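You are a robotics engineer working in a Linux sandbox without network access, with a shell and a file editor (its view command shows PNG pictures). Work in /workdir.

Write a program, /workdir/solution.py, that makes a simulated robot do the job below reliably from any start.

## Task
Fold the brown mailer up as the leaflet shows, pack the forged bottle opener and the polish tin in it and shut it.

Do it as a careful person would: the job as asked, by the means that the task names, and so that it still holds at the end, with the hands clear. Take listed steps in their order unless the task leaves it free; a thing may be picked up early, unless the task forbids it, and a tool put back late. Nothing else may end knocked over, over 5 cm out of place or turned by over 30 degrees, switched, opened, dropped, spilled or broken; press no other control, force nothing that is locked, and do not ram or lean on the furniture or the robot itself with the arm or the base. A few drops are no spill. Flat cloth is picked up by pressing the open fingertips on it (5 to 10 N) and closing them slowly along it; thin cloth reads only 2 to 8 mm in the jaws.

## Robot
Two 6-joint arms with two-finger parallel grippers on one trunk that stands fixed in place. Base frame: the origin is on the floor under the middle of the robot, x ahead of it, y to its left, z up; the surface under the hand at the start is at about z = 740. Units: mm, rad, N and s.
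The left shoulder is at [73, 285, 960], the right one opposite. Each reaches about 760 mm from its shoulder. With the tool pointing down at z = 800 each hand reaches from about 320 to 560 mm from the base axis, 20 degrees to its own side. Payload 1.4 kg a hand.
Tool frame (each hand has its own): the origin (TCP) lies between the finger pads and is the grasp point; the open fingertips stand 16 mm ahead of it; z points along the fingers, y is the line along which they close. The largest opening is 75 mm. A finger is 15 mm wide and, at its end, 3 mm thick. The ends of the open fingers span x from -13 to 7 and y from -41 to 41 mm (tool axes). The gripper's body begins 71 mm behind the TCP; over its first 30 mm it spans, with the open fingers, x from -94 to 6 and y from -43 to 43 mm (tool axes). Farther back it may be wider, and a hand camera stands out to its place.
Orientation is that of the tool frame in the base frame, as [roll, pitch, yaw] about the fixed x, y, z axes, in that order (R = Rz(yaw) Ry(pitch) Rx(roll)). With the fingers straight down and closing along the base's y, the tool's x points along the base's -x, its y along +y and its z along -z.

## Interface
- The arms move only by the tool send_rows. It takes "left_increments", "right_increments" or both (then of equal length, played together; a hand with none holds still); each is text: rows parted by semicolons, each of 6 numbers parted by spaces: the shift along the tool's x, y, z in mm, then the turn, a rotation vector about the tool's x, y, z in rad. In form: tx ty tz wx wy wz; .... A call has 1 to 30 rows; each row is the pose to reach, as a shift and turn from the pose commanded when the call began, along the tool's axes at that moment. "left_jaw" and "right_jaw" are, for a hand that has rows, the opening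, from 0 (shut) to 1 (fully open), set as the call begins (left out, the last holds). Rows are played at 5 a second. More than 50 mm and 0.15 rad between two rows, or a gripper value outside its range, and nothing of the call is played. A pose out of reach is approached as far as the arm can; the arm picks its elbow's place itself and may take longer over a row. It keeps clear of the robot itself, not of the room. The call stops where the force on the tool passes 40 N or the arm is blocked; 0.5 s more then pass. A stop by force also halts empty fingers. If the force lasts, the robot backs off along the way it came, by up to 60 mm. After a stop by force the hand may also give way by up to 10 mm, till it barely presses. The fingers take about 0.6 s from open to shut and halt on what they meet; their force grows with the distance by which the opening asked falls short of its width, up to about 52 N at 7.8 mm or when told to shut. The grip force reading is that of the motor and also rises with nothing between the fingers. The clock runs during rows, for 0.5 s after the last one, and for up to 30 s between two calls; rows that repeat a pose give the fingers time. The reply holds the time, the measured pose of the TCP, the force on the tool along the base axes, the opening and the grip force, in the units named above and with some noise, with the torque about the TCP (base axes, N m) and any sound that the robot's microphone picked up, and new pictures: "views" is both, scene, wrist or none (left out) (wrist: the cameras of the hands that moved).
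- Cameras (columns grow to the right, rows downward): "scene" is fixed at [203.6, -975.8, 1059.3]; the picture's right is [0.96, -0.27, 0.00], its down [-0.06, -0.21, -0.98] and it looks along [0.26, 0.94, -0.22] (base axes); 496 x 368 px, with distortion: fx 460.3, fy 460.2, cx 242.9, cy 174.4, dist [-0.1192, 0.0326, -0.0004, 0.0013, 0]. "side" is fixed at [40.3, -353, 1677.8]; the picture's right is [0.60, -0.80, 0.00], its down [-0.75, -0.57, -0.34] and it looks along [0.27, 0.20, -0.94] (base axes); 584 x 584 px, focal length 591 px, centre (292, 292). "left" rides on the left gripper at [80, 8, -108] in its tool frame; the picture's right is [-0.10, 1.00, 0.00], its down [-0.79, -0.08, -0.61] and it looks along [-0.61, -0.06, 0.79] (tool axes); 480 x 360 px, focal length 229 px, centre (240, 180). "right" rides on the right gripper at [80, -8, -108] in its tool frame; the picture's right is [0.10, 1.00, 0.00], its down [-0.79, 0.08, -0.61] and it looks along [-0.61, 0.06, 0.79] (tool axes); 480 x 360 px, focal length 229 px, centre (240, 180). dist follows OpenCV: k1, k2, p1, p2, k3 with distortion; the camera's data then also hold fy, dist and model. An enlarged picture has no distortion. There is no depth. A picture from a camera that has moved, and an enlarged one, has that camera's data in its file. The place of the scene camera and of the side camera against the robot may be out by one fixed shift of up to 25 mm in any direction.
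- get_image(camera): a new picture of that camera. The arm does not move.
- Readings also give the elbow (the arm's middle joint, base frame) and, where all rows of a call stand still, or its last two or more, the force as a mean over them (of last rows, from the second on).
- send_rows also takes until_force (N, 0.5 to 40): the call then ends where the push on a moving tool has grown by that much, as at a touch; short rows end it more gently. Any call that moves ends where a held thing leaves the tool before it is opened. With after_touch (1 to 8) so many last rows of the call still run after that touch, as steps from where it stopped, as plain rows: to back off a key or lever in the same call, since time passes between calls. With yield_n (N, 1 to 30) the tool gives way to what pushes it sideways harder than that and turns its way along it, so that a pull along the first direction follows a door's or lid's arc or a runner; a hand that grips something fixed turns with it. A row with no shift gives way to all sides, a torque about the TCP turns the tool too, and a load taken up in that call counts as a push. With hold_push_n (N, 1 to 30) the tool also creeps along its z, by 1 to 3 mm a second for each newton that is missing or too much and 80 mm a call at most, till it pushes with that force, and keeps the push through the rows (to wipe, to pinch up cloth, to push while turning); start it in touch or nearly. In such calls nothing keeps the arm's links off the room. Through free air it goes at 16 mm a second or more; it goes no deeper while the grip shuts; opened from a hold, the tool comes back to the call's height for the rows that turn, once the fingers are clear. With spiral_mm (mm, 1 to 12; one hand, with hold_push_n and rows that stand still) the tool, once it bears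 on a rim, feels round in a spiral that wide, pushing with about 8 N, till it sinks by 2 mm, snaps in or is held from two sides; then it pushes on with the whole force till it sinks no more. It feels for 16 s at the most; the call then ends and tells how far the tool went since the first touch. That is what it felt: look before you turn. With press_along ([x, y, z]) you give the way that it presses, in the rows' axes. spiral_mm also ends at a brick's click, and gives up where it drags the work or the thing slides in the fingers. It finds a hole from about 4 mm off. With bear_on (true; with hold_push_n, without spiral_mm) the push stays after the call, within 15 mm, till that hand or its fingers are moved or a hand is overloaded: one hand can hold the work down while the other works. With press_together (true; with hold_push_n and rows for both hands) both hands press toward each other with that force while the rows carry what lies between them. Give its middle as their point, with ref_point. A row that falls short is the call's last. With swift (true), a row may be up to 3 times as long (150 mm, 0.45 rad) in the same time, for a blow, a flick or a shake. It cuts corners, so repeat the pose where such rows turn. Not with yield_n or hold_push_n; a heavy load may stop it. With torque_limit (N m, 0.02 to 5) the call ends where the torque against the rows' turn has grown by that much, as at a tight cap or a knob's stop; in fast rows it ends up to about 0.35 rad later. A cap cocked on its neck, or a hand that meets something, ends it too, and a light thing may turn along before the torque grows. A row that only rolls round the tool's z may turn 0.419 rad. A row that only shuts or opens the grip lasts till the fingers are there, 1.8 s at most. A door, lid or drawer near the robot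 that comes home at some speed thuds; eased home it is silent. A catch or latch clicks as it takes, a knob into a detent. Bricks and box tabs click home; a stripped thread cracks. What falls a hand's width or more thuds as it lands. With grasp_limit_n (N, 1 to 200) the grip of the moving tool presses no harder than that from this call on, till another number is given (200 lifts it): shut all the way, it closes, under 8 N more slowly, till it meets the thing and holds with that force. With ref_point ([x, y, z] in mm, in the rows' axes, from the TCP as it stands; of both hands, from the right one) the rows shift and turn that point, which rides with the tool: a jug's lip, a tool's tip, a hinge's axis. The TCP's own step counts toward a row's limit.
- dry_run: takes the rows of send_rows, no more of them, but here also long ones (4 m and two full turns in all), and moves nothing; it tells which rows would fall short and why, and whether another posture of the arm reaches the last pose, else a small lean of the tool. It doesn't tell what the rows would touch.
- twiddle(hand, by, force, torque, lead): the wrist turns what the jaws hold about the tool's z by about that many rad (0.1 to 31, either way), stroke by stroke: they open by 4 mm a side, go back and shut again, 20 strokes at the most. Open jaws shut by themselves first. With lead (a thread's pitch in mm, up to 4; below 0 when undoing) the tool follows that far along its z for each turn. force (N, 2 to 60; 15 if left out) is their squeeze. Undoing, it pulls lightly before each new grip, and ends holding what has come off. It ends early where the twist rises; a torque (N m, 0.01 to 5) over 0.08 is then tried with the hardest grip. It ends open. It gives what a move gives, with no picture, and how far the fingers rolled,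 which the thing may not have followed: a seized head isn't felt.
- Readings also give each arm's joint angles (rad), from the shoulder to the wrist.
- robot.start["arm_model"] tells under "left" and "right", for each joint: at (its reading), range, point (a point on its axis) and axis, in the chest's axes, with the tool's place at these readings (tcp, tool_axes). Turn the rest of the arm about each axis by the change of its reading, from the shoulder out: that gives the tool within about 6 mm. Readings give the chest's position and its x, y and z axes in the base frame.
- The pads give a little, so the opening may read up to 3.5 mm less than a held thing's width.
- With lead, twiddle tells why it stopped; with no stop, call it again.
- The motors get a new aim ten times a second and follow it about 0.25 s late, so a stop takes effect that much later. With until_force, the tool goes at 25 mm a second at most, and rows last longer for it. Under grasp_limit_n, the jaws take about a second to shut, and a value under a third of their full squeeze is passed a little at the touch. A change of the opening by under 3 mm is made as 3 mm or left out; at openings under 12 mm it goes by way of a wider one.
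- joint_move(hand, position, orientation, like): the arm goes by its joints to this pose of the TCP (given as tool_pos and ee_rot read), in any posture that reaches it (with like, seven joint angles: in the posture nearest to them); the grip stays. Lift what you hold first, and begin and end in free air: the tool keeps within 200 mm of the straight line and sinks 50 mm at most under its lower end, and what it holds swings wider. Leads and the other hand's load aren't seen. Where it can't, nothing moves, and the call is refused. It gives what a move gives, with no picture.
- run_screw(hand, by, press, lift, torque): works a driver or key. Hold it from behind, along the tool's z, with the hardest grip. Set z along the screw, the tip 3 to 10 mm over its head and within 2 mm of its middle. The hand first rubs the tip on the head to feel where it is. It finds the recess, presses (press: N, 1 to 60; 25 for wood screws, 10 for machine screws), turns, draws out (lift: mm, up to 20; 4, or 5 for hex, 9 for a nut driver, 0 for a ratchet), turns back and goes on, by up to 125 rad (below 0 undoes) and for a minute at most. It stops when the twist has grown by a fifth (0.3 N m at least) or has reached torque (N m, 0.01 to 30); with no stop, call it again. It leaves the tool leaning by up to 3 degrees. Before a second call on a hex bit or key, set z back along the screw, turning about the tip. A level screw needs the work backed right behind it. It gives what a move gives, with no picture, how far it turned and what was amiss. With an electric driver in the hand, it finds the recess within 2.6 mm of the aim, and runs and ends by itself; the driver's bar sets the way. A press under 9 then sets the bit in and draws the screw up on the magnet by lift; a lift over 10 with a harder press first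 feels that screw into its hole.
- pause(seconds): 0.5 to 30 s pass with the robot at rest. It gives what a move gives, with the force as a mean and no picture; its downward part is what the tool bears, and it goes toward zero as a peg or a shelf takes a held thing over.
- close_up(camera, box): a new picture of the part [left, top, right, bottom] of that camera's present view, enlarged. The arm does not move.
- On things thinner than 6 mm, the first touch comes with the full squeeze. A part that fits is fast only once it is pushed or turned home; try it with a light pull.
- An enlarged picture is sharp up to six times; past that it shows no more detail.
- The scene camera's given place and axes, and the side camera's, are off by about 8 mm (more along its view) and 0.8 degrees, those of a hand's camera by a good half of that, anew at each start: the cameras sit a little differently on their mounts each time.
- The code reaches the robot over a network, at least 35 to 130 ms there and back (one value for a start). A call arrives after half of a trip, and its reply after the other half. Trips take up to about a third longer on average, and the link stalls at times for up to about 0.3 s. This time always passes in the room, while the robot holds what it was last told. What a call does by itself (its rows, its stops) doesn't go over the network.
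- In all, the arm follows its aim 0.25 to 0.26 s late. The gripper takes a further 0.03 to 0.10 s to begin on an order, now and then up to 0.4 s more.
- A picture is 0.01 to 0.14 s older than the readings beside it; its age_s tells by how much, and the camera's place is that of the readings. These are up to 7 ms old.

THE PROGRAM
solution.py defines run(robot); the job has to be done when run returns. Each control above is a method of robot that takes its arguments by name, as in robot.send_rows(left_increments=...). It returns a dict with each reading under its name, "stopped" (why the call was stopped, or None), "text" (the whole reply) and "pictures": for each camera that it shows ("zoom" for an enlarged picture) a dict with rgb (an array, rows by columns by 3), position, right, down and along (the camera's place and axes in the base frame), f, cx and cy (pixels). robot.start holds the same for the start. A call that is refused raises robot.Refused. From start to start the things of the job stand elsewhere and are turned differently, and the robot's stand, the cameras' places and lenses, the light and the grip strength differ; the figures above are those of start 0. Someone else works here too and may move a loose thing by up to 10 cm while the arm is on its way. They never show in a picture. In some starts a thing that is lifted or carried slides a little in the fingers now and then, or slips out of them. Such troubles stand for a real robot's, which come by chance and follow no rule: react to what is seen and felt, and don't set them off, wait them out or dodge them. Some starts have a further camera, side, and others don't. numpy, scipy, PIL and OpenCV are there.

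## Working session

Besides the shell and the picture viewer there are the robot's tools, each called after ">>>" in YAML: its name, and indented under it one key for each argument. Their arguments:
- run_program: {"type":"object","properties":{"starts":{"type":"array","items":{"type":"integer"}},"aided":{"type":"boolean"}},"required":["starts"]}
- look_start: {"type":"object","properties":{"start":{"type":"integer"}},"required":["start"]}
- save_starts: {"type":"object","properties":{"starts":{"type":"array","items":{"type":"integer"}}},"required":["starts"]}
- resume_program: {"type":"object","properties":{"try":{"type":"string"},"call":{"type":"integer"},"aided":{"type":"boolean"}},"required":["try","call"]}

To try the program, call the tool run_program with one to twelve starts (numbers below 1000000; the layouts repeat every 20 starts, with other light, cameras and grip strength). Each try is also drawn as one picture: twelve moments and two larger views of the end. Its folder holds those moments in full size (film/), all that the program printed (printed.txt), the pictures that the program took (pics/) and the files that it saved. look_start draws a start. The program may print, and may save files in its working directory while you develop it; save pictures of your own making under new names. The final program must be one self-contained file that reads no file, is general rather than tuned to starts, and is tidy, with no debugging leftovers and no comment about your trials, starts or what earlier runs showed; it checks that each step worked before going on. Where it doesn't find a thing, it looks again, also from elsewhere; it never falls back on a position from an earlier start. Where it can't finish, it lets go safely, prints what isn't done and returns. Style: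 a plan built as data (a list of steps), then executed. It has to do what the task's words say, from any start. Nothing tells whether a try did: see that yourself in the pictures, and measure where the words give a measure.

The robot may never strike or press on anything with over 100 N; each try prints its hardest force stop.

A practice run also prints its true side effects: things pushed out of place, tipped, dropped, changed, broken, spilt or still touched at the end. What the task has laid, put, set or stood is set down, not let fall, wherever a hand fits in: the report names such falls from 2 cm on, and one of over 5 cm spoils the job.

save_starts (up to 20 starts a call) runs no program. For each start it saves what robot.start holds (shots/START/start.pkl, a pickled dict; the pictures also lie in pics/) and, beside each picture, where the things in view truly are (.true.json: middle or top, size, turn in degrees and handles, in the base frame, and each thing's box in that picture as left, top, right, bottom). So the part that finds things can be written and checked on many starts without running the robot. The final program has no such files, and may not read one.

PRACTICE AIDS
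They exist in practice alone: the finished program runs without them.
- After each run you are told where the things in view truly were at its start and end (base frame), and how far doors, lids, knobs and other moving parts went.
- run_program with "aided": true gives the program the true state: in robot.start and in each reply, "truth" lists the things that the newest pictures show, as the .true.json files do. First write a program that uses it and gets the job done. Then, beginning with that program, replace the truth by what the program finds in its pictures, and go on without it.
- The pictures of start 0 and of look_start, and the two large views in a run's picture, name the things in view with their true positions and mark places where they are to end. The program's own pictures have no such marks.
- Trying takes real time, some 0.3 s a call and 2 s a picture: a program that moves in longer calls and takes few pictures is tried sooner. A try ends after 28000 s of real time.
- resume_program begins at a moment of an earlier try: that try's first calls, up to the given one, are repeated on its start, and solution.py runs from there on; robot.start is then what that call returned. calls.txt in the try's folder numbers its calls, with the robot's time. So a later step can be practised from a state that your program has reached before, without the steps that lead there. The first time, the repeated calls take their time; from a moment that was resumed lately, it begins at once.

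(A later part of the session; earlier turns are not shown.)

```bash
cd /workdir; cat src/h_steps.py
```

```text
# ---------------------------------------------------------------- the steps

DRAG_SPOTS = [(u * s, v) for s in (-1, 1) for u, v in ((183, 0), (122, 0), (120, -78), (120, 78), (104, 175), (55, 240), (55, -80))]
EAR_HOLD = Hold(lean(30, -20, -30), 10, 25, 22)
FLOOR_HOLD = Hold(lean(12, -25, 270), 25, -10)
MIDDLE = np.array([0, 70.0, 0])
HAND_BALLS = np.array([(x, y, -69, 11) for x in np.linspace(-83, -4, 5) for y in np.linspace(-35, 35, 5)]
                      + [(-44, 0, z, 32) for z in (-105, -135, -166)] + [(x, 0, -115, 18) for x in (30, 60, 90)])


def drag_pose(hand, box, spot, middle, height):
    """Shut fingers on a spot (u, v, turn of the hand); their lean suits the arm when the blank lies at middle."""
    place = apply(middle, (*spot[:2], 0))
    toward = np.degrees(np.arctan2(300 * SIDE[hand] - place[1], 60 - place[0]))
    tilt = np.interp(np.hypot(place[0] - 60, place[1] - 300 * SIDE[hand]), (380, 600), (0, 40))
    R = middle[:3, :3].T @ slant(tilt, toward, toward - spot[2] * SIDE[hand])
    return box @ tip(R, (*spot[:2], CARD + height))[0]


def arm_balls(arm, T):
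    """Balls (x, y, z, radius) that cover the hand, wrist and forearm when the tool is at this pose."""
    frames, _, joints = chain(arm.hand, arm.joints_for(T))
    hand = np.c_[apply(frames[-1] @ TOOL_ZERO, HAND_BALLS[:, :3]), HAND_BALLS[:, 3]]
    forearm = np.c_[np.linspace(apply(frames[2], (140, 0, 324)), joints[3], 7), np.full(7, 32)]
    wrist = np.c_[np.linspace(joints[3], joints[4], 3), np.full(3, 38)]
    return np.vstack([hand, forearm, wrist, np.r_[apply(frames[3], (399, 0, 379)), 30]])


def arms_gap(job, poses):
    a, b = (arm_balls(job.arms[hand], T) for hand, T in zip(HANDS, poses))
    return (np.linalg.norm(a[:, None, :3] - b[:, :3], axis=2) - a[:, 3:] - b[:, 3]).min()


def plan_stroke(job, path):
    """The two spots, far apart, by which the hands can drag the blank along this path."""
    middle, usable, frames = path[len(path) // 2], {}, panel_frames(job.angles)
    flat = [(*spot, turn) for turn in (50, -35) for spot in DRAG_SPOTS
            if any(inside(PANELS[name][3], *spot) and frames[name][2, 2] > cosd(12) for name in PANELS)]
    for hand, arm in job.arms.items():
        def fits(spot):
            places = [apply(box, (*spot[:2], 0)) for box in path]
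            return (all(p[0] > job.front + 15 and p[1] * SIDE[hand] > -60 for p in places)
                    and all(off_plate(drag_pose(hand, box, spot, middle, 0)) for box in path)
                    and all(arm.joints_for(drag_pose(hand, box, spot, middle, h)) is not None
                            for box in (path[0], middle, path[-1]) for h in (-20, 60)))
        usable[hand] = [spot for spot in flat if fits(spot)]

    def apart(pair):
        return min((box[:2, :2] @ np.subtract(*pair)[:2])[1] for box in path)

    for pair in sorted(((a, b) for a in usable['left'] for b in usable['right']), key=apart, reverse=True):
        if apart(pair) > 150 and all(arms_gap(job, [drag_pose(h, box, spot, middle, 60) for h, spot in zip(HANDS, pair)]) > 30
                                     for box in (path[0], middle, path[-1])):
            return dict(zip(HANDS, pair))
    return None


def way_home(job):
    """The shift of the blank's middle and the turn that bring the mailer to its working place."""
    start, end = (place_of(T @ shift(*MIDDLE)) for T in (job.box, job.home))
    return np.r_[end[:2] - start[:2], wrap(end[2] - start[2])]


def is_home(job):
    leeway = (10, 20, 4.5) if len(job.calibration.places) < 2 else (14, 30, 6) if job.home is not job.tray else (20, 30, 7)
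    return job.angles['lid'] > 20 or job.angles['floor'] > 5 or np.all(np.abs(way_home(job)) < leeway)


def bring_home(job):
    if job.angles['front'] < 60:
        return drag_blank(job)
    wall = min(job.angles['front'], 90)
    job.fly('left', backed(front_grip(wall), 60), 40)
    job.move('left', front_grip(wall), step=15)
    job.move('left', front_grip(wall), jaw=0, rest=6)
    job.check_pinch('left')
    job.slide('left', job.home, [front_grip(wall)] * 10, rest=2)
    job.move('left', front_grip(wall), jaw=30, rest=4)
    job.move('left', backed(front_grip(wall), 70), rest=0)


def drag_blank(job):
    """One stroke that brings the blank toward its working place."""
    start, way = place_of(job.box @ shift(*MIDDLE)), way_home(job)
    for most in (50, 30, 15):
        stroke = way * (1, 1, min(1, most / (abs(way[2]) + 1e-9)))
        n = int(max(np.linalg.norm(stroke[:2]) / 9, abs(stroke[2]) / 2)) + 2
        path = [on_table(*(start + stroke * s)) @ shift(*-MIDDLE) for s in np.linspace(0, 1, n + 1)]
        spots = plan_stroke(job, path)
        if spots:
            break
    else:
        raise Failed('the blank lies out of reach')
    rig, middle, newtons = job.rig, path[len(path) // 2], 10
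    leads = {hand: np.zeros(3) for hand in HANDS}

    def poses(box, height=0):
        return {h: drag_pose(h, box, spots[h], middle, height) for h in HANDS}

    def sliding(hand, i):
        before, T = poses(path[i - 1])[hand], poses(path[i])[hand]
        return shift(*leads[hand]) @ T, newtons * (0.4 * unit(T[:3, 3] - before[:3, 3]) - UP)

    for hand, T in poses(path[0], 60).items():
        rig.fly({hand: T}, {hand: 0}, rest=0, grasp_limit_n=200)
    rig.move({h: [T] for h, T in poses(path[0], 8).items()}, rest=0)
    rig.bear(poses(path[0]), 5, newtons)
    for part in [*np.array_split(range(1, n + 1), 1 + n // 4), [n], [n]]:
        rig.move({h: [sliding(h, i) for i in part] for h in HANDS}, rest=1)
        rig.feel(*HANDS)
        say('    lag', *[np.r_[job.arms[h].lag()[:2] - leads[h][:2], job.arms[h].trim[2], job.arms[h].push()].round() for h in HANDS])
        for hand, arm in job.arms.items():
            leads[hand] = np.clip(arm.lag(), -15, 15) * (1, 1, 0)
    ends = {h: shift(*-arm.lag() - arm.trim) @ arm.tool(arm.aim) for h, arm in job.arms.items()}
    rig.move({h: [(T, -newtons * UP), T, poses(path[-1], 60)[h]] for h, T in ends.items()}, rest=0)
    job.box = path[-1]


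def lift_side_flap(job, side):
    hold = Hold(lean(46, 20, -60), -130, 35, 22)
    job.press(side, hold)
    job.lift_edge(side, hold, (-SIDE_END, 10), 56, 13, 44)
    job.stand_by(side, rest=0)
    job.unpress(side, hold)
    job.angles.update({side + ' rim': 2, side + ' inner': 17})


def crease_rim(job, side):
    """Takes the raised inner wall by its faces and bends it up while pulling, which creases the rim's hinge."""
    hold, v, width = Hold(lean(49, 20, -68), -134, 40, 24), 15, 38
    most = np.clip(2.75 * (job.angles[side + ' rim'] + job.angles[side + ' inner']) + 4, 54, 62)

    def under(u, w):
        return tip(lean(-45, 0, 270), (u, v, w), NO_PUSH, width, -np.sign(lean(-45, 0, 270)[0, 1]) * width / 2)

    def grip(rim, inner, pull=0):
        R = pointing(-outward(rim + inner), np.array([0, -1, 0])) @ ry(min(0, 7 - rim / 5))
        return at(R, side_flap(0, rim, inner, 30, v), pull * outward(rim + inner + 22))

    job.press(side, hold)
    job.fly(side, under(-225, 60), width)
    job.move(side, under(-222, 12), under(-217, 4.5), step=12, rest=2)
    job.move(side, under(-200, 4.5), grip(6, 39), step=5)
    job.move(side, grip(6, 39), jaw=0, rest=8, grasp_limit_n=30)
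    job.note('pinched')
    job.check_pinch(side)
    for rim, pull in ((10, 8), (18, 13), (36, 14), (most - 12, 14), (most, 14)):
        goal = grip(rim, 34, pull)
        job.move(side, goal, hold=[hold.on(0.5 * goal[1])], turn=4, rest=2)
        job.rig.feel(side)
        job.note('bent %d %.1f %s' % (rim, job.arms[side].trim[2], job.felt(side)[1].round()))
    job.move(side, grip(38, 22), hold=[hold.on()])
    job.move(side, grip(32, 20), jaw=25, rest=6, grasp_limit_n=200)
    job.move(side, backed(grip(32, 20), 45), moved(backed(grip(32, 20), 45), (0, 0, 40)), rest=0)
    job.stand_by(side, rest=0)
    job.unpress(side, hold)
    job.angles.update({side + ' rim': 30, side + ' inner': 20})
    job.done.add(side + ' rim')


def lift_back_ear(job, side):
    hold = EAR_HOLD
    job.press(side, hold)
    job.lift_edge(side, hold, (-147.3, 77), 52, 8, 48)
    job.stand_by(side, rest=0)
    job.unpress(side, hold)
    job.angles[side + ' back ear'] = 22


def crease_back_ear(job, side):
    """Pushes the raised ear far over, so that it springs back to about upright."""
    hold, now = EAR_HOLD, job.angles[side + ' back ear']

    def finger(deg, r=42, off=5, push=0):
        place = (-EAR_U, 80, CARD / 2) + r * outward(deg) + off * outward(deg - 90)
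        return at(lean(-40, 0, 270), place, push * outward(deg + 90))

    start = tip(lean(-40, 0, 270), (-160, 80, 4.5)) if now < 40 else finger(now - 25)
    job.press(side, hold)
    job.fly(side, moved(start, (0, 0, 70)))
    job.move(side, start, step=15, rest=2)
    if now < 40:
        job.move(side, tip(lean(-40, 0, 270), (-143, 80, 4.5)), step=6, rest=0)
    job.move(side, *[finger(a, push=1.5) for a in np.arange(160, max(now, 30), -13)[::-1]], step=10, rest=2)
    job.note('over')
    job.rig.wait(8)
    job.move(side, *[finger(a, off=8) for a in (140, 120, 100, 80, 60)], moved(finger(60), (0, 0, 60)), rest=0)
    job.stand_by(side, rest=0)
    job.unpress(side, hold)
    job.angles[side + ' back ear'] = 92


def back_ear(deg, dv, push=NO_PUSH, ahead=0.0, spot=(22, 36)):
    """The pinch on the left back ear when the back wall stands at this angle."""
    return at(lean(0, dv, 270), (-EAR_U, FLOOR_V + ahead, CARD / 2) + rx(deg) @ (0, *spot), push)


def raise_back(job):
    """Both hands take the back ears, stand the back wall up by them and draw the mailer to where there is room."""
    way = np.clip(job.tray[0, 3] - job.box[0, 3], 0, 130)
    first = next((dv for dv in (20, 15, 10, 5)
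                  if all(job.reaches(h, moved(back_ear(0, dv), (0, 8, 8))) for h in HANDS)), 0)
    turned = first + 40
    job.fly_both(moved(back_ear(0, 0), (0, 0, 60)), 44)
    job.move_both(moved(back_ear(0, 0), (0, 0, 15)), back_ear(0, first), step=15, rest=2)
    job.move_both(back_ear(0, first), jaw=0, rest=6)
    job.check_pinch(*HANDS)
    job.move_both(*[back_ear(a, first - a, (0, 1.5, -3), min(way, 190 * (1 - cosd(a)))) for a in range(0, turned + 1, 5)],
                  back_ear(turned, -40, (0, 2, -3), way), step=10, rest=2)
    job.box, job.home = job.box @ shift(y=way), job.tray
    job.move_both(back_ear(turned, -40, (0, -2, -8)), jaw=0, rest=4, grasp_limit_n=10)
    job.move_both(*[back_ear(a, -40, (0, -2, -8)) for a in range(turned + 5, 91, 5)], rest=2)
    job.move_both(back_ear(90, -40, (0, 0, -8)), jaw=0, rest=3, grasp_limit_n=200)
    job.note('90')
    job.rig.wait(10)
    job.move_both(*[back_ear(a, 50 - a, -3 * UP) for a in range(85, 44, -5)], back_ear(45, 5), rest=2)
    job.note('45')
    job.move_both(back_ear(45, 5), jaw=40, rest=4)
    job.move_both(moved(back_ear(45, -5), (0, -15, 70)), rest=0)
    job.angles.update(back=50, floor=0)


def take_back_ear(job, dv, spot):
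    """The right hand pinches its back ear. Gives the goals by which it turns the back wall from there."""
    now = job.angles['back']

    def turned(deg, push=NO_PUSH):
        return back_ear(deg, dv + now - deg, push, spot=spot)

    job.fly('right', moved(back_ear(now, -15), (0, -15, 70)), 44)
    job.move('right', turned(now), step=15, rest=1)
    job.move('right', turned(now), jaw=0, rest=6)
    job.check_pinch('right')
    return turned


def front_grip(wall, push=NO_PUSH, tipped=0.0, jaws=None):
    """The left hand's pinch on the front wall, when the floor is tipped about its back edge."""
    hinge = (-25, FLOOR_V, CARD / 2) + rx(-tipped) @ (0, -2 * FLOOR_V, 0)
    return at(rx(90 - (jaws or wall)) @ lean(-27, 0, 180), hinge + rx(-wall) @ (0, -30, 0), push)


def crease_front(job):
    """Tips the floor up to get at the front wall, takes that and turns it far over, so that it springs back upright."""
    now, back = job.angles['front'], job.angles['back']
    tipped, first, over = np.clip(40 - now, 0, 22), max(now, 50), 146 if job.attempt else 143
    if tipped:
        ear = take_back_ear(job, -24, (22, 36))
        job.move('right', ear(back - tipped, -3 * UP), step=10, turn=4, rest=2)
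        job.note('tipped', pt=(0, -20, 20), size=300)
    start = front_grip(now + tipped, tipped=tipped, jaws=first)
    job.fly('left', moved(backed(start, 32), (0, 10, 35)), 54)
    job.move('left', backed(start, 32), start, step=15, rest=2)
    job.note('astride', pt=(0, -20, 20), size=300)
    job.move('left', front_grip(first, tipped=tipped), jaw=0, step=5, rest=6)
    job.note('pinched', pt=(0, -20, 20), size=300)
    if tipped:
        job.move('right', ear(back - tipped), jaw=40, rest=4)
        job.move('right', moved(back_ear(back - tipped, -12), (0, -12, 60)), rest=0)
        job.stand_by('right', rest=0)
    job.check_pinch('left')
    down, near = -5 * UP, on_table(315, 0, -90)
    job.move('left', front_grip(max(first, 70)), front_grip(max(first, 85), down), step=10, rest=0)
    job.slide('left', near, [front_grip(a, down) for a in np.linspace(max(first, 85), over, 12)], rest=2)
    job.note('over', pt=(0, -20, 20), size=300)
    job.rig.wait(20)
    job.slide('left', job.tray, [front_grip(a, 0.6 * down) for a in np.linspace(over, 88, 12)], rest=0)
    job.move('left', front_grip(88))
    job.note('back', pt=(0, -20, 20), size=300)
    job.move('left', front_grip(88), jaw=30, rest=4)
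    job.move('left', backed(front_grip(88), 70), rest=0)
    job.angles['front'] = 86


def crease_front_ear(job, side):
    """Takes the ear from above and turns it far in, so that it springs back to about square."""
    wall, now = job.angles['front'], job.angles[side + ' front ear']
    hold = Hold(lean(30, 0, -60), 125, 0, 15)

    def grip(deg, turn=None):
        ear = panel_frames({'front': min(wall, 92), 'left front ear': deg})['left front ear']
        return at(lean(0, 0, 360 - (deg if turn is None else turn)), apply(ear, (-EAR_U - 36, -FLOOR_V - 32, CARD / 2)))

    start = max(now, 25)
    job.press(side, hold)
    job.fly(side, moved(grip(now + 5, start), (0, 0, 60)), 44)
    job.move(side, grip(now + 5, start), step=15, rest=1)
    job.move(side, grip(start), jaw=0, rest=6, step=6, grasp_limit_n=15)
    job.note('pinched')
    job.check_pinch(side)
    job.move(side, *[grip(a) for a in np.linspace(start, 150, 19)], rest=2)
    job.note('over')
    job.rig.wait(8)
    job.move(side, *[grip(a) for a in np.linspace(150, 89, 10)])
    job.move(side, grip(89), jaw=25, rest=4, grasp_limit_n=200)
    job.move(side, moved(grip(89), (0, 0, 70)), rest=0)
    job.stand_by(side, rest=0)
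    job.unpress(side, hold)
    job.angles[side + ' front ear'] = 89


def wall_finger(place, du=0, width=0, push=(0, 0)):
    """The inner one of two fingers that stand astride the left wall, at this u and w."""
    R = ry(du) @ lean(0, -29, 270)
    return at(R, (place[0], -11, place[-1]), (push[0], 0, push[1]), np.sign(R[0, 1]) * width / 2)


def astride(outer, height, du, width, push=(0, 0)):
    """The outer one of the two fingers bears on the left outer wall, that far from its hinge."""
    on_wall = (-FLOOR_U, 0, CARD / 2) + height * outward(outer) + 2.5 * outward(outer - 90)
    return wall_finger(on_wall + width * outward(180 + du), du, width, push)


def crease_outer_wall(job, side):
    """Pushes the outer wall up by its flap, so that it springs back to about half way."""
    now, bend = job.angles[side + ' outer'], max(25, (job.angles[side + ' rim'] + job.angles[side + ' inner']) / 2)

    def on_flap(outer, r, du, push, off=3.5):
        return wall_finger(side_flap(outer, bend + 8, bend + r / 6, r, 0, off), du, 0, push)

    raising = [on_flap(outer, *rest) for outer, *rest in (
        (10, 3, -45, (4.5, 2)), (25, 3, -45, (4.5, 2)), (45, 4, -40, (4, 1)), (65, 9, -35, (3, 0)), (83, 18, -35, (3, 0)))
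        if outer > now - 5]
    start = on_flap(max(now - 15, 0), 4, -40, (0, 0), off=12)
    if now < 12:
        start = wall_finger((-212, 14), -45)
        raising[:0] = wall_finger((-190, 8), -45), wall_finger((-168, 6), -45), wall_finger((-162, 6), -45, 0, (4.5, 0))
    job.fly(side, moved(start, (-13, 0, 46)))
    job.move(side, start, step=15, rest=0)
    job.move(side, *raising, step=6, rest=4)
    job.note('80')
    job.move(side, wall_finger((-175, 70), -50), step=15, rest=0)


def turn_inner_wall(job, side):
    """Stands the outer wall up, creases the rim down on the ears and turns the inner wall in."""
    start, gap = moved(astride(50, 38, -50, 48), (-55, 0, 0)), 22 if job.angles[side + ' inner'] < 42 else 18
    if job.angles[side + ' outer'] < 38:
        crease_outer_wall(job, side)
    else:
        job.fly(side, backed(start, 50), 48)
    job.move(side, start, jaw=48, step=15)
    job.note('open')
    job.move(side, astride(50, 38, -50, 48), astride(70, 37, -50, 48, (2, 0)), astride(89, 33, -50, 48, (3, 0)), step=8)
    job.note('upright')
    job.move(side, astride(89, 42, -50, gap))
    job.move(side, astride(89, 42, -50, gap, (3, -2)), jaw=gap, rest=3)
    job.note('narrow')
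    job.move(side, astride(89, 37, -50, gap, (4.5, -10)), step=3, rest=4)
    job.note('creased')
    job.move(side, astride(89, 31, -35, gap, (3, -6)), step=4)
    job.note('45')
    job.move(side, astride(89, 27, -22, gap, (3, -4)), step=4)
    job.note('55')
    job.move(side, astride(89, 20, -10, 30, (2, -2)), astride(89, 14, 0, 30, (1, 0)), jaw=30, step=5)
    job.note('65')


def roll(job, side):
    """Turns the inner wall in, pinches it to the outer one and draws it down till its tabs click into the floor."""
    clicks, rolled = job.rig.clicks, False
    turn_inner_wall(job, side)
    for _ in range(4):
        job.move(side, wall_finger((-92, 15), push=(1, 2)), jaw=0, rest=5)
        job.note('pinched')
        rolled = 6 < job.arms[side].width < 12
        if rolled:
            job.move(side, wall_finger((-94, 14), push=(0, -3)), jaw=12.5, rest=5)
            job.note('eased')
            job.move(side, wall_finger((-94, 10), push=(0, -5)), jaw=9, step=4, rest=4)
            job.note('down')
        if job.rig.clicks > clicks or job.arms[side].width < 6:
            break
        gap = 17 if rolled else 28
        job.move(side, astride(89, 15, 0, gap), jaw=gap, rest=3)
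    job.move(side, wall_finger((-95, 24)), jaw=30, rest=4)
    job.move(side, backed(wall_finger((-95, 24)), 60), rest=0)
    job.stand_by(side, rest=0)
    if rolled:
        job.angles.update({side + ' outer': 90, side + ' rim': 84, side + ' inner': 96})
    if job.rig.clicks > clicks:
        lock(job, side)


def lock(job, side):
    """Notes that a side's tabs have clicked into the floor, which fixes these folds."""
    folds = {'front': 90, 'back': 90, side + ' front ear': 90, side + ' back ear': 90,
             side + ' outer': 90, side + ' rim': 84, side + ' inner': 96}
    job.angles.update(folds)
    job.locked |= set(folds)


def seat(job, side):
    """Presses a rolled wall home from above."""
    hold, clicks = Hold(lean(0, -27, 270), -92.5, 0, 20 + 3 * job.attempt, WALL_H + CARD), job.rig.clicks
    job.press(side, hold, side)
    job.rig.wait(1)
    job.note('seated')
    job.move(side, hold.on(newtons=3), hold.over(0), moved(hold.over(0), (-20, -30, 60)), rest=0)
    if job.rig.clicks > clicks:
        lock(job, side)
    job.done.add(side + ' wall')


def roll_first_side(job):
    """The right hand holds the back wall upright by its ear while the left side is rolled."""
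    ear, now = take_back_ear(job, min(0, 43 - job.angles['back']), (30, 29)), job.angles['back']

    def holding(deg, newtons):
        """The twist that goes with the push keeps the far side of the mailer on the table."""
        T, push = ear(deg, -newtons * UP)
        return at(ry(newtons / 3) @ T[:3, :3], apply(T, (0, 0, TIP)), push)

    job.move('right', *[holding(a, 5) for a in np.linspace(now, 86, 9)])
    job.rig.feel('right')
    job.note('up')
    job.move('right', holding(88, 13), rest=2)
    job.angles['back'] = 90
    job.note('held')
    roll(job, 'left')
    job.move('right', ear(90))
    if not job.locked:
        job.press('right', FLOOR_HOLD)
    job.move('right', ear(90), jaw=30, rest=4)
    job.move('right', backed(ear(90), 25), moved(backed(ear(90), 25), (0, -10, 60)), rest=0)
    if not job.locked:
        job.stand_by('right', rest=0)
        job.unpress('right', FLOOR_HOLD)


def roll_second_side(job):
    job.press('right', FLOOR_HOLD)
    roll(job, 'right')
    job.unpress('right', FLOOR_HOLD)


# ---------------------------------------------------------------- the lid

def tuck_grip(lid, tuck, push=NO_PUSH, u=5):
    """The right hand's pinch on the tuck flap."""
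    frame = panel_frames({'back': 90, 'lid': lid, 'tuck': tuck})['tuck']
    return at(rx(lid + tuck) @ lean(45, 0, 0), apply(frame, (u, TUCK_V + 14, CARD / 2)), push)


def crease_wing(job, side):
    """The other hand holds the lid by its tuck flap; a finger pushes the wing far over."""
    lid = panel_frames({'back': 90})['lid']

    def finger(deg, off=5, push=0.0):
        place = (-WING_U, 182, CARD / 2) + 36 * outward(deg) + off * outward(deg - 90)
        R = lean(np.interp(deg, (60, 160), (-45, -40)), np.interp(deg, (0, 110), (0, -42)), 180)
        return at(R, apply(lid, place), push * lid[:3, :3] @ outward(deg + 90))

    def holder(against=NO_PUSH):
        return tuck_grip(0, 0, -8 * UP - against * (0, 0.7, 0))

    job.fly(side, backed(tuck_grip(job.angles['lid'], 0), 70), 44, OTHER[side])
    job.move(side, hold=[tuck_grip(job.angles['lid'], 0)], step=15)
    job.move(side, hold=[tuck_grip(0, 0)], jaw=0, rest=6)
    job.check_pinch(OTHER[side])
    job.fly(side, backed(finger(0, 18), 70))
    job.move(side, finger(0, 18), finger(0), hold=[holder()], step=15)
    job.note('ready', pt=(0, 50, 130), size=350)
    way = [finger(a, push=3) for a in np.linspace(0, 150, 15)]
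    job.move(side, *way, hold=[holder(push) for _, push in way], step=12, turn=8, rest=2)
    job.note('over', pt=(0, 50, 130), size=350)
    job.rig.wait(8)
    job.move(side, *[finger(a, 8) for a in (130, 110, 90, 65)], backed(finger(65, 12), 60), hold=[holder()], rest=0)
    job.stand_by(side, rest=0)
    job.angles[side + ' wing'] = 92
    last = tuck_grip(0, job.angles['tuck'])
    job.move(side, hold=[last], jaw=30, rest=4)
    job.move(side, hold=[backed(last, 80)], rest=0)


def lid_clasp(lid, tuck, push=NO_PUSH, width=None):
    """One fingertip on the tuck flap and the other on the lid, astride their fold. Gives the goal and the opening."""
    frames = panel_frames({'back': 90, 'lid': lid, 'tuck': tuck})
    on_tuck, on_lid = apply(frames['tuck'], (-8, TUCK_V + 30, 0)), apply(frames['lid'], (-8, TUCK_V - 25, 0))
    R = rx(max(0, tuck / 2 + lid - 95)) @ lean(-40, 0, 180)
    width = width or (on_lid - on_tuck) @ R[:, 1]
    return at(R, on_tuck - 5 * R[:, 2], push, -width / 2), width


def clasp_lid(job):
    """The right hand bends the tuck flap by its edge, unless that is creased; the left one takes it over and bends it on."""
    lid, tuck = job.angles['lid'], job.angles['tuck']
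    helped = tuck < 60

    def pushed(lid, tuck, newtons):
        return lid_clasp(lid, tuck, newtons * rx(lid + 15) @ -UP, 44)[0]

    if helped:
        job.fly('left', backed(tuck_grip(lid, tuck, u=28), 70), 44, 'right')
        job.move('left', hold=[tuck_grip(lid, tuck, u=28)], step=15)
        job.move('left', hold=[tuck_grip(lid, tuck, u=28)], jaw=0, rest=6)
        job.check_pinch('right')
        job.move('left', hold=[tuck_grip(*a, (0, 0, -5), 28) for a in np.linspace((lid, tuck), (-7, 83), 12)], rest=2)
        job.note('90', pt=(0, 30, 130), size=300)
        lid, tuck = -6, 84
    job.fly('left', moved(pushed(lid, tuck, 0), rx(lid) @ (-40, 0, 45)), 44)
    job.move('left', moved(pushed(lid, tuck, 0), rx(lid) @ (0, 0, 8)), step=15)
    job.move('left', pushed(lid, tuck, 0), pushed(lid, tuck + 4, 5), step=5, rest=2)
    job.note('landed', pt=(0, 30, 130), size=300)
    if helped:
        job.move('left', hold=[tuck_grip(-6, 82, u=28)], jaw=25, rest=4)
        job.move('left', hold=[backed(tuck_grip(-6, 82, u=28), 80)], rest=0)
        job.stand_by('right', rest=0)
    job.move('left', pushed(lid + 3, 100, 5), pushed(lid + 6, 112, 5), pushed(lid + 6, 120, 5), step=5, rest=2)
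    job.note('120', pt=(0, 30, 130), size=300)
    return lid + 6


def on_lid(lid, newtons=0.0, height=0.0):
    frame = panel_frames({'back': 90, 'lid': lid})['lid']
    return tip(lean(38, 10, -60), apply(frame, (35, TUCK_V - 35, -height)), newtons * frame[:3, 2])


def shut(job):
    """The left hand clasps the tuck flap to the lid and leads it in behind the front wall; the right one presses home."""
    def clasp(lid, tuck, forward, down):
        goal, width = lid_clasp(lid, tuck, rx(lid) @ (0, -forward, -down))
        job.move('left', goal, jaw=width, step=8, rest=2)
        job.note('%d %d %s' % (lid, tuck, job.arms['left'].lag().round()), pt=(0, 0, 90), size=300)
        return goal, width

    clasp(clasp_lid(job), 124, 0, 4)
    clasp(12, 130, 1, 3)
    for lid, tuck in ((35, 132), (55, 134), (67, 132), (75, 116)):
        goal, width = clasp(lid, tuck, 1.5, 1.5)
    if job.arms['left'].lag()[2] < -18:
        raise Failed('the lid does not go in')
    job.fly('left', backed(on_lid(70, 0, 15), 60), hand='right')
    job.move('left', hold=[on_lid(70, 0, 15), on_lid(74), on_lid(78, 5)], step=8, rest=2)
    job.note('helped', pt=(0, 0, 90), size=300)
    job.move('left', moved(goal, NO_PUSH), jaw=width + 10, rest=3)
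    job.note('opened', pt=(0, 0, 90), size=300)
    job.move('left', backed(goal, 70), step=10, rest=0)
    job.note('out', pt=(0, 0, 90), size=300)
    job.move('left', hold=[on_lid(90, 6), on_lid(90, 14)], step=6, rest=3)
    job.note('home', pt=(0, 0, 90), size=300)
    job.stand_by('left', rest=0)
    job.rig.wait(30)
    job.move('left', hold=[on_lid(90, 2), on_lid(90, 0, 60)], step=10)
    job.angles.update(lid=90, tuck=90)
```

```bash
cd /workdir; cat src/h_asurvey.py src/h_awares.py
```

```text
# ---------------------------------------------------------------- looking round
# Poses of the left hand as x, y, height over the table, and its turn inward, pitch and roll.

BLANK_SURVEY = [(300, 230, 280, 35, 5, 0), (380, 230, 240, 80, 0, 0), (400, 260, 280, 30, 15, 0), (270, 200, 260, 70, -10, 0)]
WARE_SURVEY = [(290, 300, 260, 0, 0, 0), (430, 290, 260, 0, 15, 0), (290, 300, 250, 0, -22, 0),
               (360, 400, 270, -25, 10, 0), (380, 180, 270, 0, 10, 0), (330, 330, 270, 70, 0, 0)]
CLOSE_SURVEY = [(0, 150, 130, 60, 0, 0), (40, 130, 110, 110, 10, -10), (0, 140, 100, 20, -5, 30),
                (20, 140, 120, 0, 25, 0), (-20, 170, 90, 65, -18, 20), (-40, 150, 110, -30, 10, 20),
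                (20, 130, 120, 70, 30, -25), (0, 130, 90, 45, 0, 0)]


def views_from(job, place, hands=HANDS, middle=(0, 0)):
    x, y, height, turn, pitch, roll = place
    poses = {h: pose(rz(-SIDE[h] * turn) @ ry(-pitch) @ rx(-SIDE[h] * roll) @ DOWN,
                     (middle[0] + x, middle[1] + SIDE[h] * y, TABLE_Z + height)) for h in hands}
    poses = {h: T for h, T in poses.items() if job.arms[h].joints_for(T) is not None}
    if not poses:
        return []
    job.rig.fly(poses, dict.fromkeys(poses, 75), rest=2, look=True)
    return job.rig.views()


def find_blank(job):
    """Finds the flat blank, and from where it lies the room that the table offers."""
    for place in BLANK_SURVEY:
        found = []
        for view in views_from(job, place):
            camera = job.arms[view.hand].camera(view.q)
            box, score = search_blank(view, camera)
            fit = box is not None and fit_camera(view, inv(box) @ camera, 30)
            if fit:
                found.append((score, box, view, fit))
        if len(found) == 2 and abs(wrap(place_of(found[0][1])[2] - place_of(found[1][1])[2])) < 15:
            break
    else:
        raise Failed('the blank is not to be seen')
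    job.box = between(found[0][1], found[1][1], 0.5)
    return [(view, fit) for _, _, view, fit in found]


def calibrate(job):
    """Learns both arms' errors from close views of the blank, which must lie still meanwhile."""
    calibration = job.calibration
    before = len(calibration.sightings), len(calibration.places), {h: a.errors for h, a in job.arms.items()}
    first = find_blank(job)
    calibration.places.append(place_of(job.box))
    for view, fit in first:
        calibration.add(view, *fit)
    middle = apply(job.box, (0, 40, 0))
    for place in CLOSE_SURVEY[:8 if before[1] else 5]:
        calibration.solve()
        for view in views_from(job, place, middle=(np.clip(middle[0], 300, 430), 0.7 * middle[1])):
            fit = fit_camera(view, inv(on_table(*calibration.places[-1])) @ job.arms[view.hand].camera(view.q), 20)
            if fit:
                calibration.add(view, *fit)
    calibration.solve()
    job.box = on_table(*calibration.places[-1])
    for arm in job.arms.values():
        arm.calibrated = True
    if not before[1]:
        reach = apply(job.box, FLAT_POINTS)[:, 0]
        job.front = reach.min()
        job.home = on_table(np.clip(reach.max() - 240, 288, 305), 0, -90)
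        job.tray = on_table(np.clip(reach.max() - 255, 390, 410), 0, -90)
    then = job.box
    job.look()
    if np.abs(twist(inv(then) @ job.box)).max() > 6:
        del calibration.sightings[before[0]:], calibration.places[before[1]:]
        for hand, errors in before[2].items():
            job.arms[hand].errors = errors
        raise Failed('the blank has moved meanwhile')


# ---------------------------------------------------------------- the wares

Ware = namedtuple('Ware', 'hand width half_length R place')
WARES = {'opener': Ware('right', 18, 50, lean(10, -15, 0), (0, 22)),
         'tin': Ware('left', 49, 0, lean(0, -20, 270), (0, -19))}
LOW_CARRY, HIGH_CARRY = 20, 70
HAND_BODY = np.vstack(gripper_parts(0)[4:])
GRIP_LEANS = [(0, 0), (15, 0), (-15, 0), (0, 14), (0, -14), (15, 14), (15, -14), (28, 0), (-24, 0), (28, 14), (28, -14),
              (38, 0), (0, 20), (0, -20), (0, 25), (0, -25), (25, 25), (25, -25), (43, 0), (47, 0)]
OVER_TRAY = at(lean(0, -12, 180), (-25, -10, 150))
PARKING = [(x, y) for y in (375, 430, 330) for x in (390, 450, 330, 270)]


def locate(job, name):
    """Looks for a ware in the tray, if it was brought there, and then on the table from one place after another."""
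    hand = WARES[name].hand
    job.stand_by(hand, rest=0)
    if name in job.brought:
        job.rig.fly({hand: job.goal(hand, OVER_TRAY)[0]}, {hand: 75}, rest=2, look=True, grasp_limit_n=200)
        inside_tray = in_tray(name, job.rig.views()[0], job.arms[hand].camera(), job.box)
        job.stand_by(hand, rest=0)
        if inside_tray:
            job.done.add(name)
            return
    for place in WARE_SURVEY:
        for view in views_from(job, place, [hand]):
            found = find_ware(name, view, job.arms[hand].camera(view.q))
            if found:
                job.things[name] = min(found, key=lambda T: np.linalg.norm(T[:2, 3] - job.box[:2, 3]))
                return
    raise Failed(f'the {name} is not to be seen')


def grip_at(R, place, height=0.0, width=20):
    return tip(R, (place[0], place[1], TABLE_Z + 1.5 + height), NO_PUSH, width)


def hover(R, place):
    """Where the hand's camera sees the whole of a ware that it is about to take."""
    T = grip_at(R, place)[0] @ shift(x=15, z=-65)
    return shift(z=max(35, TABLE_Z + 135 - apply(T, (80, 0, -108))[2])) @ T


def off_plate(T):
    """Whether a hand at this pose keeps clear of the robot's own plate."""
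    points = apply(T, HAND_BODY)
    return np.hypot(np.maximum(points[:, 0] - 160, 0), np.maximum(points[:, 2] - 856, 0)).min() > 25


def can_pose(arm, T):
    return off_plate(T) and apply(T, HAND_BODY)[:, 2].min() > TABLE_Z + 9 and arm.joints_for(T) is not None


def can_grip(arm, R, place):
    return all(can_pose(arm, grip_at(R, place, height)[0]) for height in (0, 35))


def can_take(arm, R, place):
    """Whether the hand can hover over a place and grip there, with some reach to spare."""
    farther = place + 8 * unit(np.subtract(place, (60, 300 * SIDE[arm.hand])))
    return can_grip(arm, R, farther) and can_grip(arm, R, place) and can_pose(arm, hover(R, place))


def bearing_of(R):
    return np.degrees(np.arctan2(R[1, 0], R[0, 0]))


def grips(job, name, lies, R):
    """The ways in which a hand that leans like R, turned about the upright, can take a ware: the easiest first."""
    arm, (x, y, yaw) = job.arms[WARES[name].hand], place_of(lies)
    bearings = (yaw, yaw + 180) if name == 'opener' else range(0, 360, 20)
    found = [turned for turned in (rz(bearing - bearing_of(R)) @ R for bearing in bearings)
             if can_take(arm, turned, (x, y))]
    return sorted(found, key=lambda turned: abs(arm.joints_for(grip_at(turned, (x, y))[0])[5]))


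def route(arm, R, start, R_end, end):
    """A low way from one grip to another on which the hand only turns about the upright, or None."""
    short, s = wrap(bearing_of(R_end) - bearing_of(R)), np.linspace(0, 1, 13)
    early, late = np.minimum(2 * s, 1), np.maximum(2 * s - 1, 0)
    for turn in (short, short - 360 * np.sign(short)):
        for gone, turned in ((s, s), (early, late), (late, early)):
            way = [grip_at(rz(turn * t) @ R, start[:2] + g * (end[:2] - start[:2]), LOW_CARRY) for g, t in zip(gone, turned)]
            if all(can_pose(arm, T) for T, _ in way):
                return way
    return None


def packing_way(job, name, lies):
    """The grip and the low way by which a ware gets beside the tray, or None."""
    ware, box = WARES[name], job.box if job.locked else job.tray
    R_end, beside = box[:3, :3] @ ware.R, apply(box, (-205 * SIDE[ware.hand], -15, 0))
    ways = ((R, route(job.arms[ware.hand], R, lies[:3, 3], R_end, beside)) for R in grips(job, name, lies, R_end))
    return next((way for way in ways if way[1]), None)


def room_from(name, lies, points):
    along, across, _ = apply(inv(lies), points).T
    return np.hypot(np.maximum(np.abs(along) - WARES[name].half_length, 0), across).min()


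def in_the_way(job, name, lies, room=45):
    """Whether a ware that lies there is in the way of the blank or the fingers."""
    start, way = place_of(job.box @ shift(*MIDDLE)), way_home(job)
    work = [on_table(x, 0, -90) for x in np.linspace(job.home[0, 3], job.tray[0, 3], 5)]
    swept = [on_table(*(start + way * (s, s, t))) @ shift(*-MIDDLE)
             for s in np.linspace(0, 1, 7) for t in np.linspace(0, 1, 2 + int(abs(way[2]) / 8))]
    fingers = [(u, v, 0) for u in (-255, 255) for v in (-40, 0, 40)]
    points = np.vstack([apply(box, FLAT_POINTS[::3]) for box in work + swept] + [apply(box, fingers) for box in work])
    return room_from(name, lies, points) < room


def parking_way(job, name, lies):
    """The grip and the low way by which a ware gets to a free place from which it can be packed, or part of the way."""
    ware, (x, y, yaw) = WARES[name], place_of(lies)
    arm = job.arms[ware.hand]
    takes = [R for along, across in GRIP_LEANS for R in grips(job, name, lies, lean(along, across, 0))][:8]
    spots = [np.array([px, py * SIDE[ware.hand]]) for px, py in PARKING if px > job.front + 80]
    places = [on_table(*spot, yaw + turn) for spot in spots for turn in (0, 40, -40, 80, -80)]
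    free = (place for room in (62, 48) for place in places if np.abs(twist(inv(lies) @ place)).max() > 25
            and not in_the_way(job, name, place, room) and packing_way(job, name, place))
    nearer = (on_table(*((x, y) + 90 * unit(spot - (x, y))), yaw) for spot in spots)
    nearer = (place for place in nearer if room_from(name, place, apply(job.box, FLAT_POINTS)) > 35)
    for place in chained(free, nearer) if takes else ():
        for R in takes:
            R_end = place[:3, :3] @ lies[:3, :3].T @ R
            way = can_take(arm, R_end, place[:2, 3]) and route(arm, R, lies[:3, 3], R_end, place[:3, 3])
            if way:
                return R, way
    return None


def is_parked(job, name):
    lies = job.things.get(name)
    return name in job.done or lies is not None and not in_the_way(job, name, lies) and bool(packing_way(job, name, lies))


def check_held(job, name):
    if abs(job.arms[WARES[name].hand].width - WARES[name].width) > 8:
        job.carrying = None
        raise Failed(f'the {name} is not in the hand')


def pick_up(job, name, plan_way):
    """Hovers over a ware till it is seen where it was thought to be, takes it and carries it along the planned way."""
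    ware, rig = WARES[name], job.rig
    hand, opening = ware.hand, min(75, ware.width + 30)
    for _ in range(4):
        lies = job.things[name]
        planned = plan_way(job, name, lies)
        if not planned:
            raise Failed(f'the {name} cannot be taken where it lies')
        rig.fly({hand: hover(planned[0], lies[:2, 3])}, {hand: 75}, rest=2, look=True, grasp_limit_n=200)
        found = [T for T in find_ware(name, rig.views()[0], job.arms[hand].camera())
                 if np.linalg.norm(T[:2, 3] - lies[:2, 3]) < 150]
        if not found:
            locate(job, name)
            continue
        job.things[name] = found[0]
        turn = wrap(place_of(found[0])[2] - place_of(lies)[2], 180) if name == 'opener' else 0
        start, R, way = found[0][:2, 3], rz(turn) @ planned[0], planned[1]
        if np.linalg.norm(start - lies[:2, 3]) < 20 and abs(turn) < 12 and can_grip(job.arms[hand], R, start):
            break
    else:
        raise Failed(f'the {name} is not where it was seen')
    rig.move({hand: [grip_at(R, start, 35)]}, {hand: opening}, rest=0)
    rig.move({hand: [grip_at(R, start, 8, opening)]}, step=15, rest=0)
    rig.bear({hand: grip_at(R, start, -1.5, opening)[0]}, 8)
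    rig.move({hand: [grip_at(R, start, 0, opening)]}, rest=0)
    for width in (ware.width + 19, ware.width + 9):
        rig.move({hand: [(grip_at(R, start, 0, width)[0], -UP)]}, {hand: width}, rest=2)
    rig.move({hand: [grip_at(R, start, 0, ware.width)]}, {hand: 0}, rest=6, grasp_limit_n=30)
    rig.still_jaws(hand)
    job.note('gripped', pt=apply(inv(job.box), (*start, 750)), size=300)
    del job.things[name]
    check_held(job, name)
    job.carrying = hand
    rig.move({hand: [grip_at(R, start, LOW_CARRY)]}, step=10, rest=0)
    rig.move({hand: way[1:]}, rest=0)
    check_held(job, name)
    return way[-1][0][:3, :3]


def set_down(job, name, R, place, height):
    hand, rig = WARES[name].hand, job.rig
    width = WARES[name].width
    rig.move({hand: [grip_at(R, place, height + 12, width)]}, step=12, rest=0)
    rig.bear({hand: grip_at(R, place, height, width)[0]}, 3, 6)
    rig.move({hand: [grip_at(R, place, height, width)]}, rest=0)
    job.note('set', pt=apply(inv(job.box), (*place[:2], 750)), size=300)
    check_held(job, name)
    job.carrying = None
    rig.move({hand: [grip_at(R, place, height + 1, width + 10)]}, {hand: width + 10}, rest=4, grasp_limit_n=200)
    rig.move({hand: [backed(grip_at(R, place, height), 35), shift(z=height) @ hover(R, place)]}, step=15, rest=0)


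def park(job, name):
    """Puts a ware aside, out of the way of the folding."""
    arm = job.arms[WARES[name].hand]
    R = pick_up(job, name, parking_way)
    set_down(job, name, R, apply(arm.tool(arm.aim), (0, 0, TIP)), 0)


def pack(job, name):
    ware = WARES[name]
    R = pick_up(job, name, packing_way)
    beside, place = apply(job.box, (-205 * SIDE[ware.hand], -15, 0)), apply(job.box, (*ware.place, 0))
    job.brought.add(name)
    job.rig.move({ware.hand: [grip_at(R, beside, HIGH_CARRY), grip_at(R, place, HIGH_CARRY)]}, rest=0)
    check_held(job, name)
    set_down(job, name, R, place, CARD)
```

```bash
cd /workdir; cat lg.py; ls runs | tail -14; python3 lg.py 095_start37 13 20 | cut -c1-260; python3 lg.py 095_start38 38 44 | cut -c1-260; grep -n -B8 -A3 '!!' runs/095*_start37/say.txt | head -40 | cut -c1-200
```

```text
import pickle,sys,glob,numpy as np
d=sorted(glob.glob('/workdir/runs/%s*'%sys.argv[1]))[-1]; L=pickle.load(open(d+'/log.pkl','rb'))
last=int(open(d+'/calls.txt').read().split('\n')[-2].split()[0]); o=last-(len(L)-1)
H=sys.argv[4:] or ['left','right']
for i,(n,k,r,t) in enumerate(L):
    if int(sys.argv[2])<=i+o<=int(sys.argv[3]) and 'left_width' in r:
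        print(i+o,n[:4],*['%s%s F%s w%.1f g%.0f'%(h[0],np.round(r[h+'_tool_pos']).astype(int).tolist(),np.round(r[h+'_contact_force']).astype(int).tolist(),r[h+'_width'],r[h+'_finger_force']) for h in H])
094_start8
094_start9
095_start22
095_start24
095_start25
095_start27
095_start30
095_start33
095_start34
095_start35
095_start36
095_start37
095_start38
095_start39
13 send l[336, 216, 824] F[0, 0, 1] w0.0 g39 r[292, -143, 822] F[0, 1, 2] w0.0 g35
14 send l[335, 217, 771] F[0, 0, 0] w0.0 g38 r[294, -142, 770] F[0, 0, 2] w0.0 g35
15 send l[332, 216, 760] F[-2, 0, 4] w0.0 g39 r[293, -142, 761] F[-1, -1, 1] w0.0 g34
16 send l[331, 216, 760] F[2, -1, 8] w0.0 g39 r[293, -141, 759] F[0, 0, 5] w0.0 g34
17 send l[332, 216, 760] F[1, 0, 9] w0.0 g39 r[292, -141, 759] F[2, 3, 12] w0.0 g35
18 send l[319, 195, 759] F[4, 1, 12] w0.0 g38 r[300, -161, 759] F[-2, 8, 15] w0.0 g34
19 send l[314, 188, 761] F[2, -2, 2] w0.0 g38 r[305, -175, 759] F[0, 0, 3] w0.0 g0
20 send l[314, 188, 761] F[1, -2, 2] w0.0 g38 r[305, -175, 759] F[1, 2, 4] w0.0 g0
38 send l[367, 275, 822] F[0, 1, 0] w0.0 g42 r[260, -68, 822] F[0, 0, 2] w0.0 g43
39 send l[365, 275, 769] F[0, 1, 1] w0.0 g42 r[259, -67, 772] F[0, -1, 1] w0.0 g43
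40 send l[362, 274, 759] F[2, -1, 4] w0.0 g42 r[259, -68, 761] F[-1, -2, 5] w0.0 g43
41 send l[362, 274, 758] F[-1, 0, 10] w0.0 g42 r[258, -68, 760] F[2, 4, 13] w0.0 g43
42 send l[342, 243, 758] F[4, 4, 10] w0.0 g42 r[273, -106, 760] F[-2, 8, 14] w0.0 g43
43 send l[323, 213, 760] F[-1, -1, 1] w0.0 g42 r[291, -147, 760] F[-2, -2, 1] w0.0 g0
44 send l[322, 212, 759] F[0, 0, 2] w0.0 g42 r[292, -147, 760] F[1, 1, 1] w0.0 g0
1-OK  calibrate #0 n=7 t=21 off [-5.8  0.2  0.3] 0.90 [310.  44. -97.] err [0. 0. 0.]
2-OK  locate o #0 n=9 t=25 opener [ 298. -341.  -47.] true [301.0, -338.0, 750.0] 132.0 0
3-OK  locate t #0 n=11 t=30 tin [475. 302.  -1.] true [479.0, 299.0, 750.0] -37.0 0
4-    lag [ 1. -2. -0. -3. -4. -8.] [ -1.  -9.  -2.   2.  -6. -11.]
5:  !! 19 stopped in row 4 (right hand): the force on the tool passed its limit at 40 N (the reading []
6-  TROUBLE bring_home 19 stopped in row 4 (right hand): the force on the tool passed its limit at 40 N (the readings are from after the ['bring_home:1491', 'drag_blank:1529']
7-OK  bring_home #0 n=28 t=60 0.91 [306.  19. -92.] err [-0.2 -0.1 -0.2]
8-OK  calibrate #0 n=38 t=96 0.90 [305.  19. -93.] err [-0.4  0.  -0.3]
```

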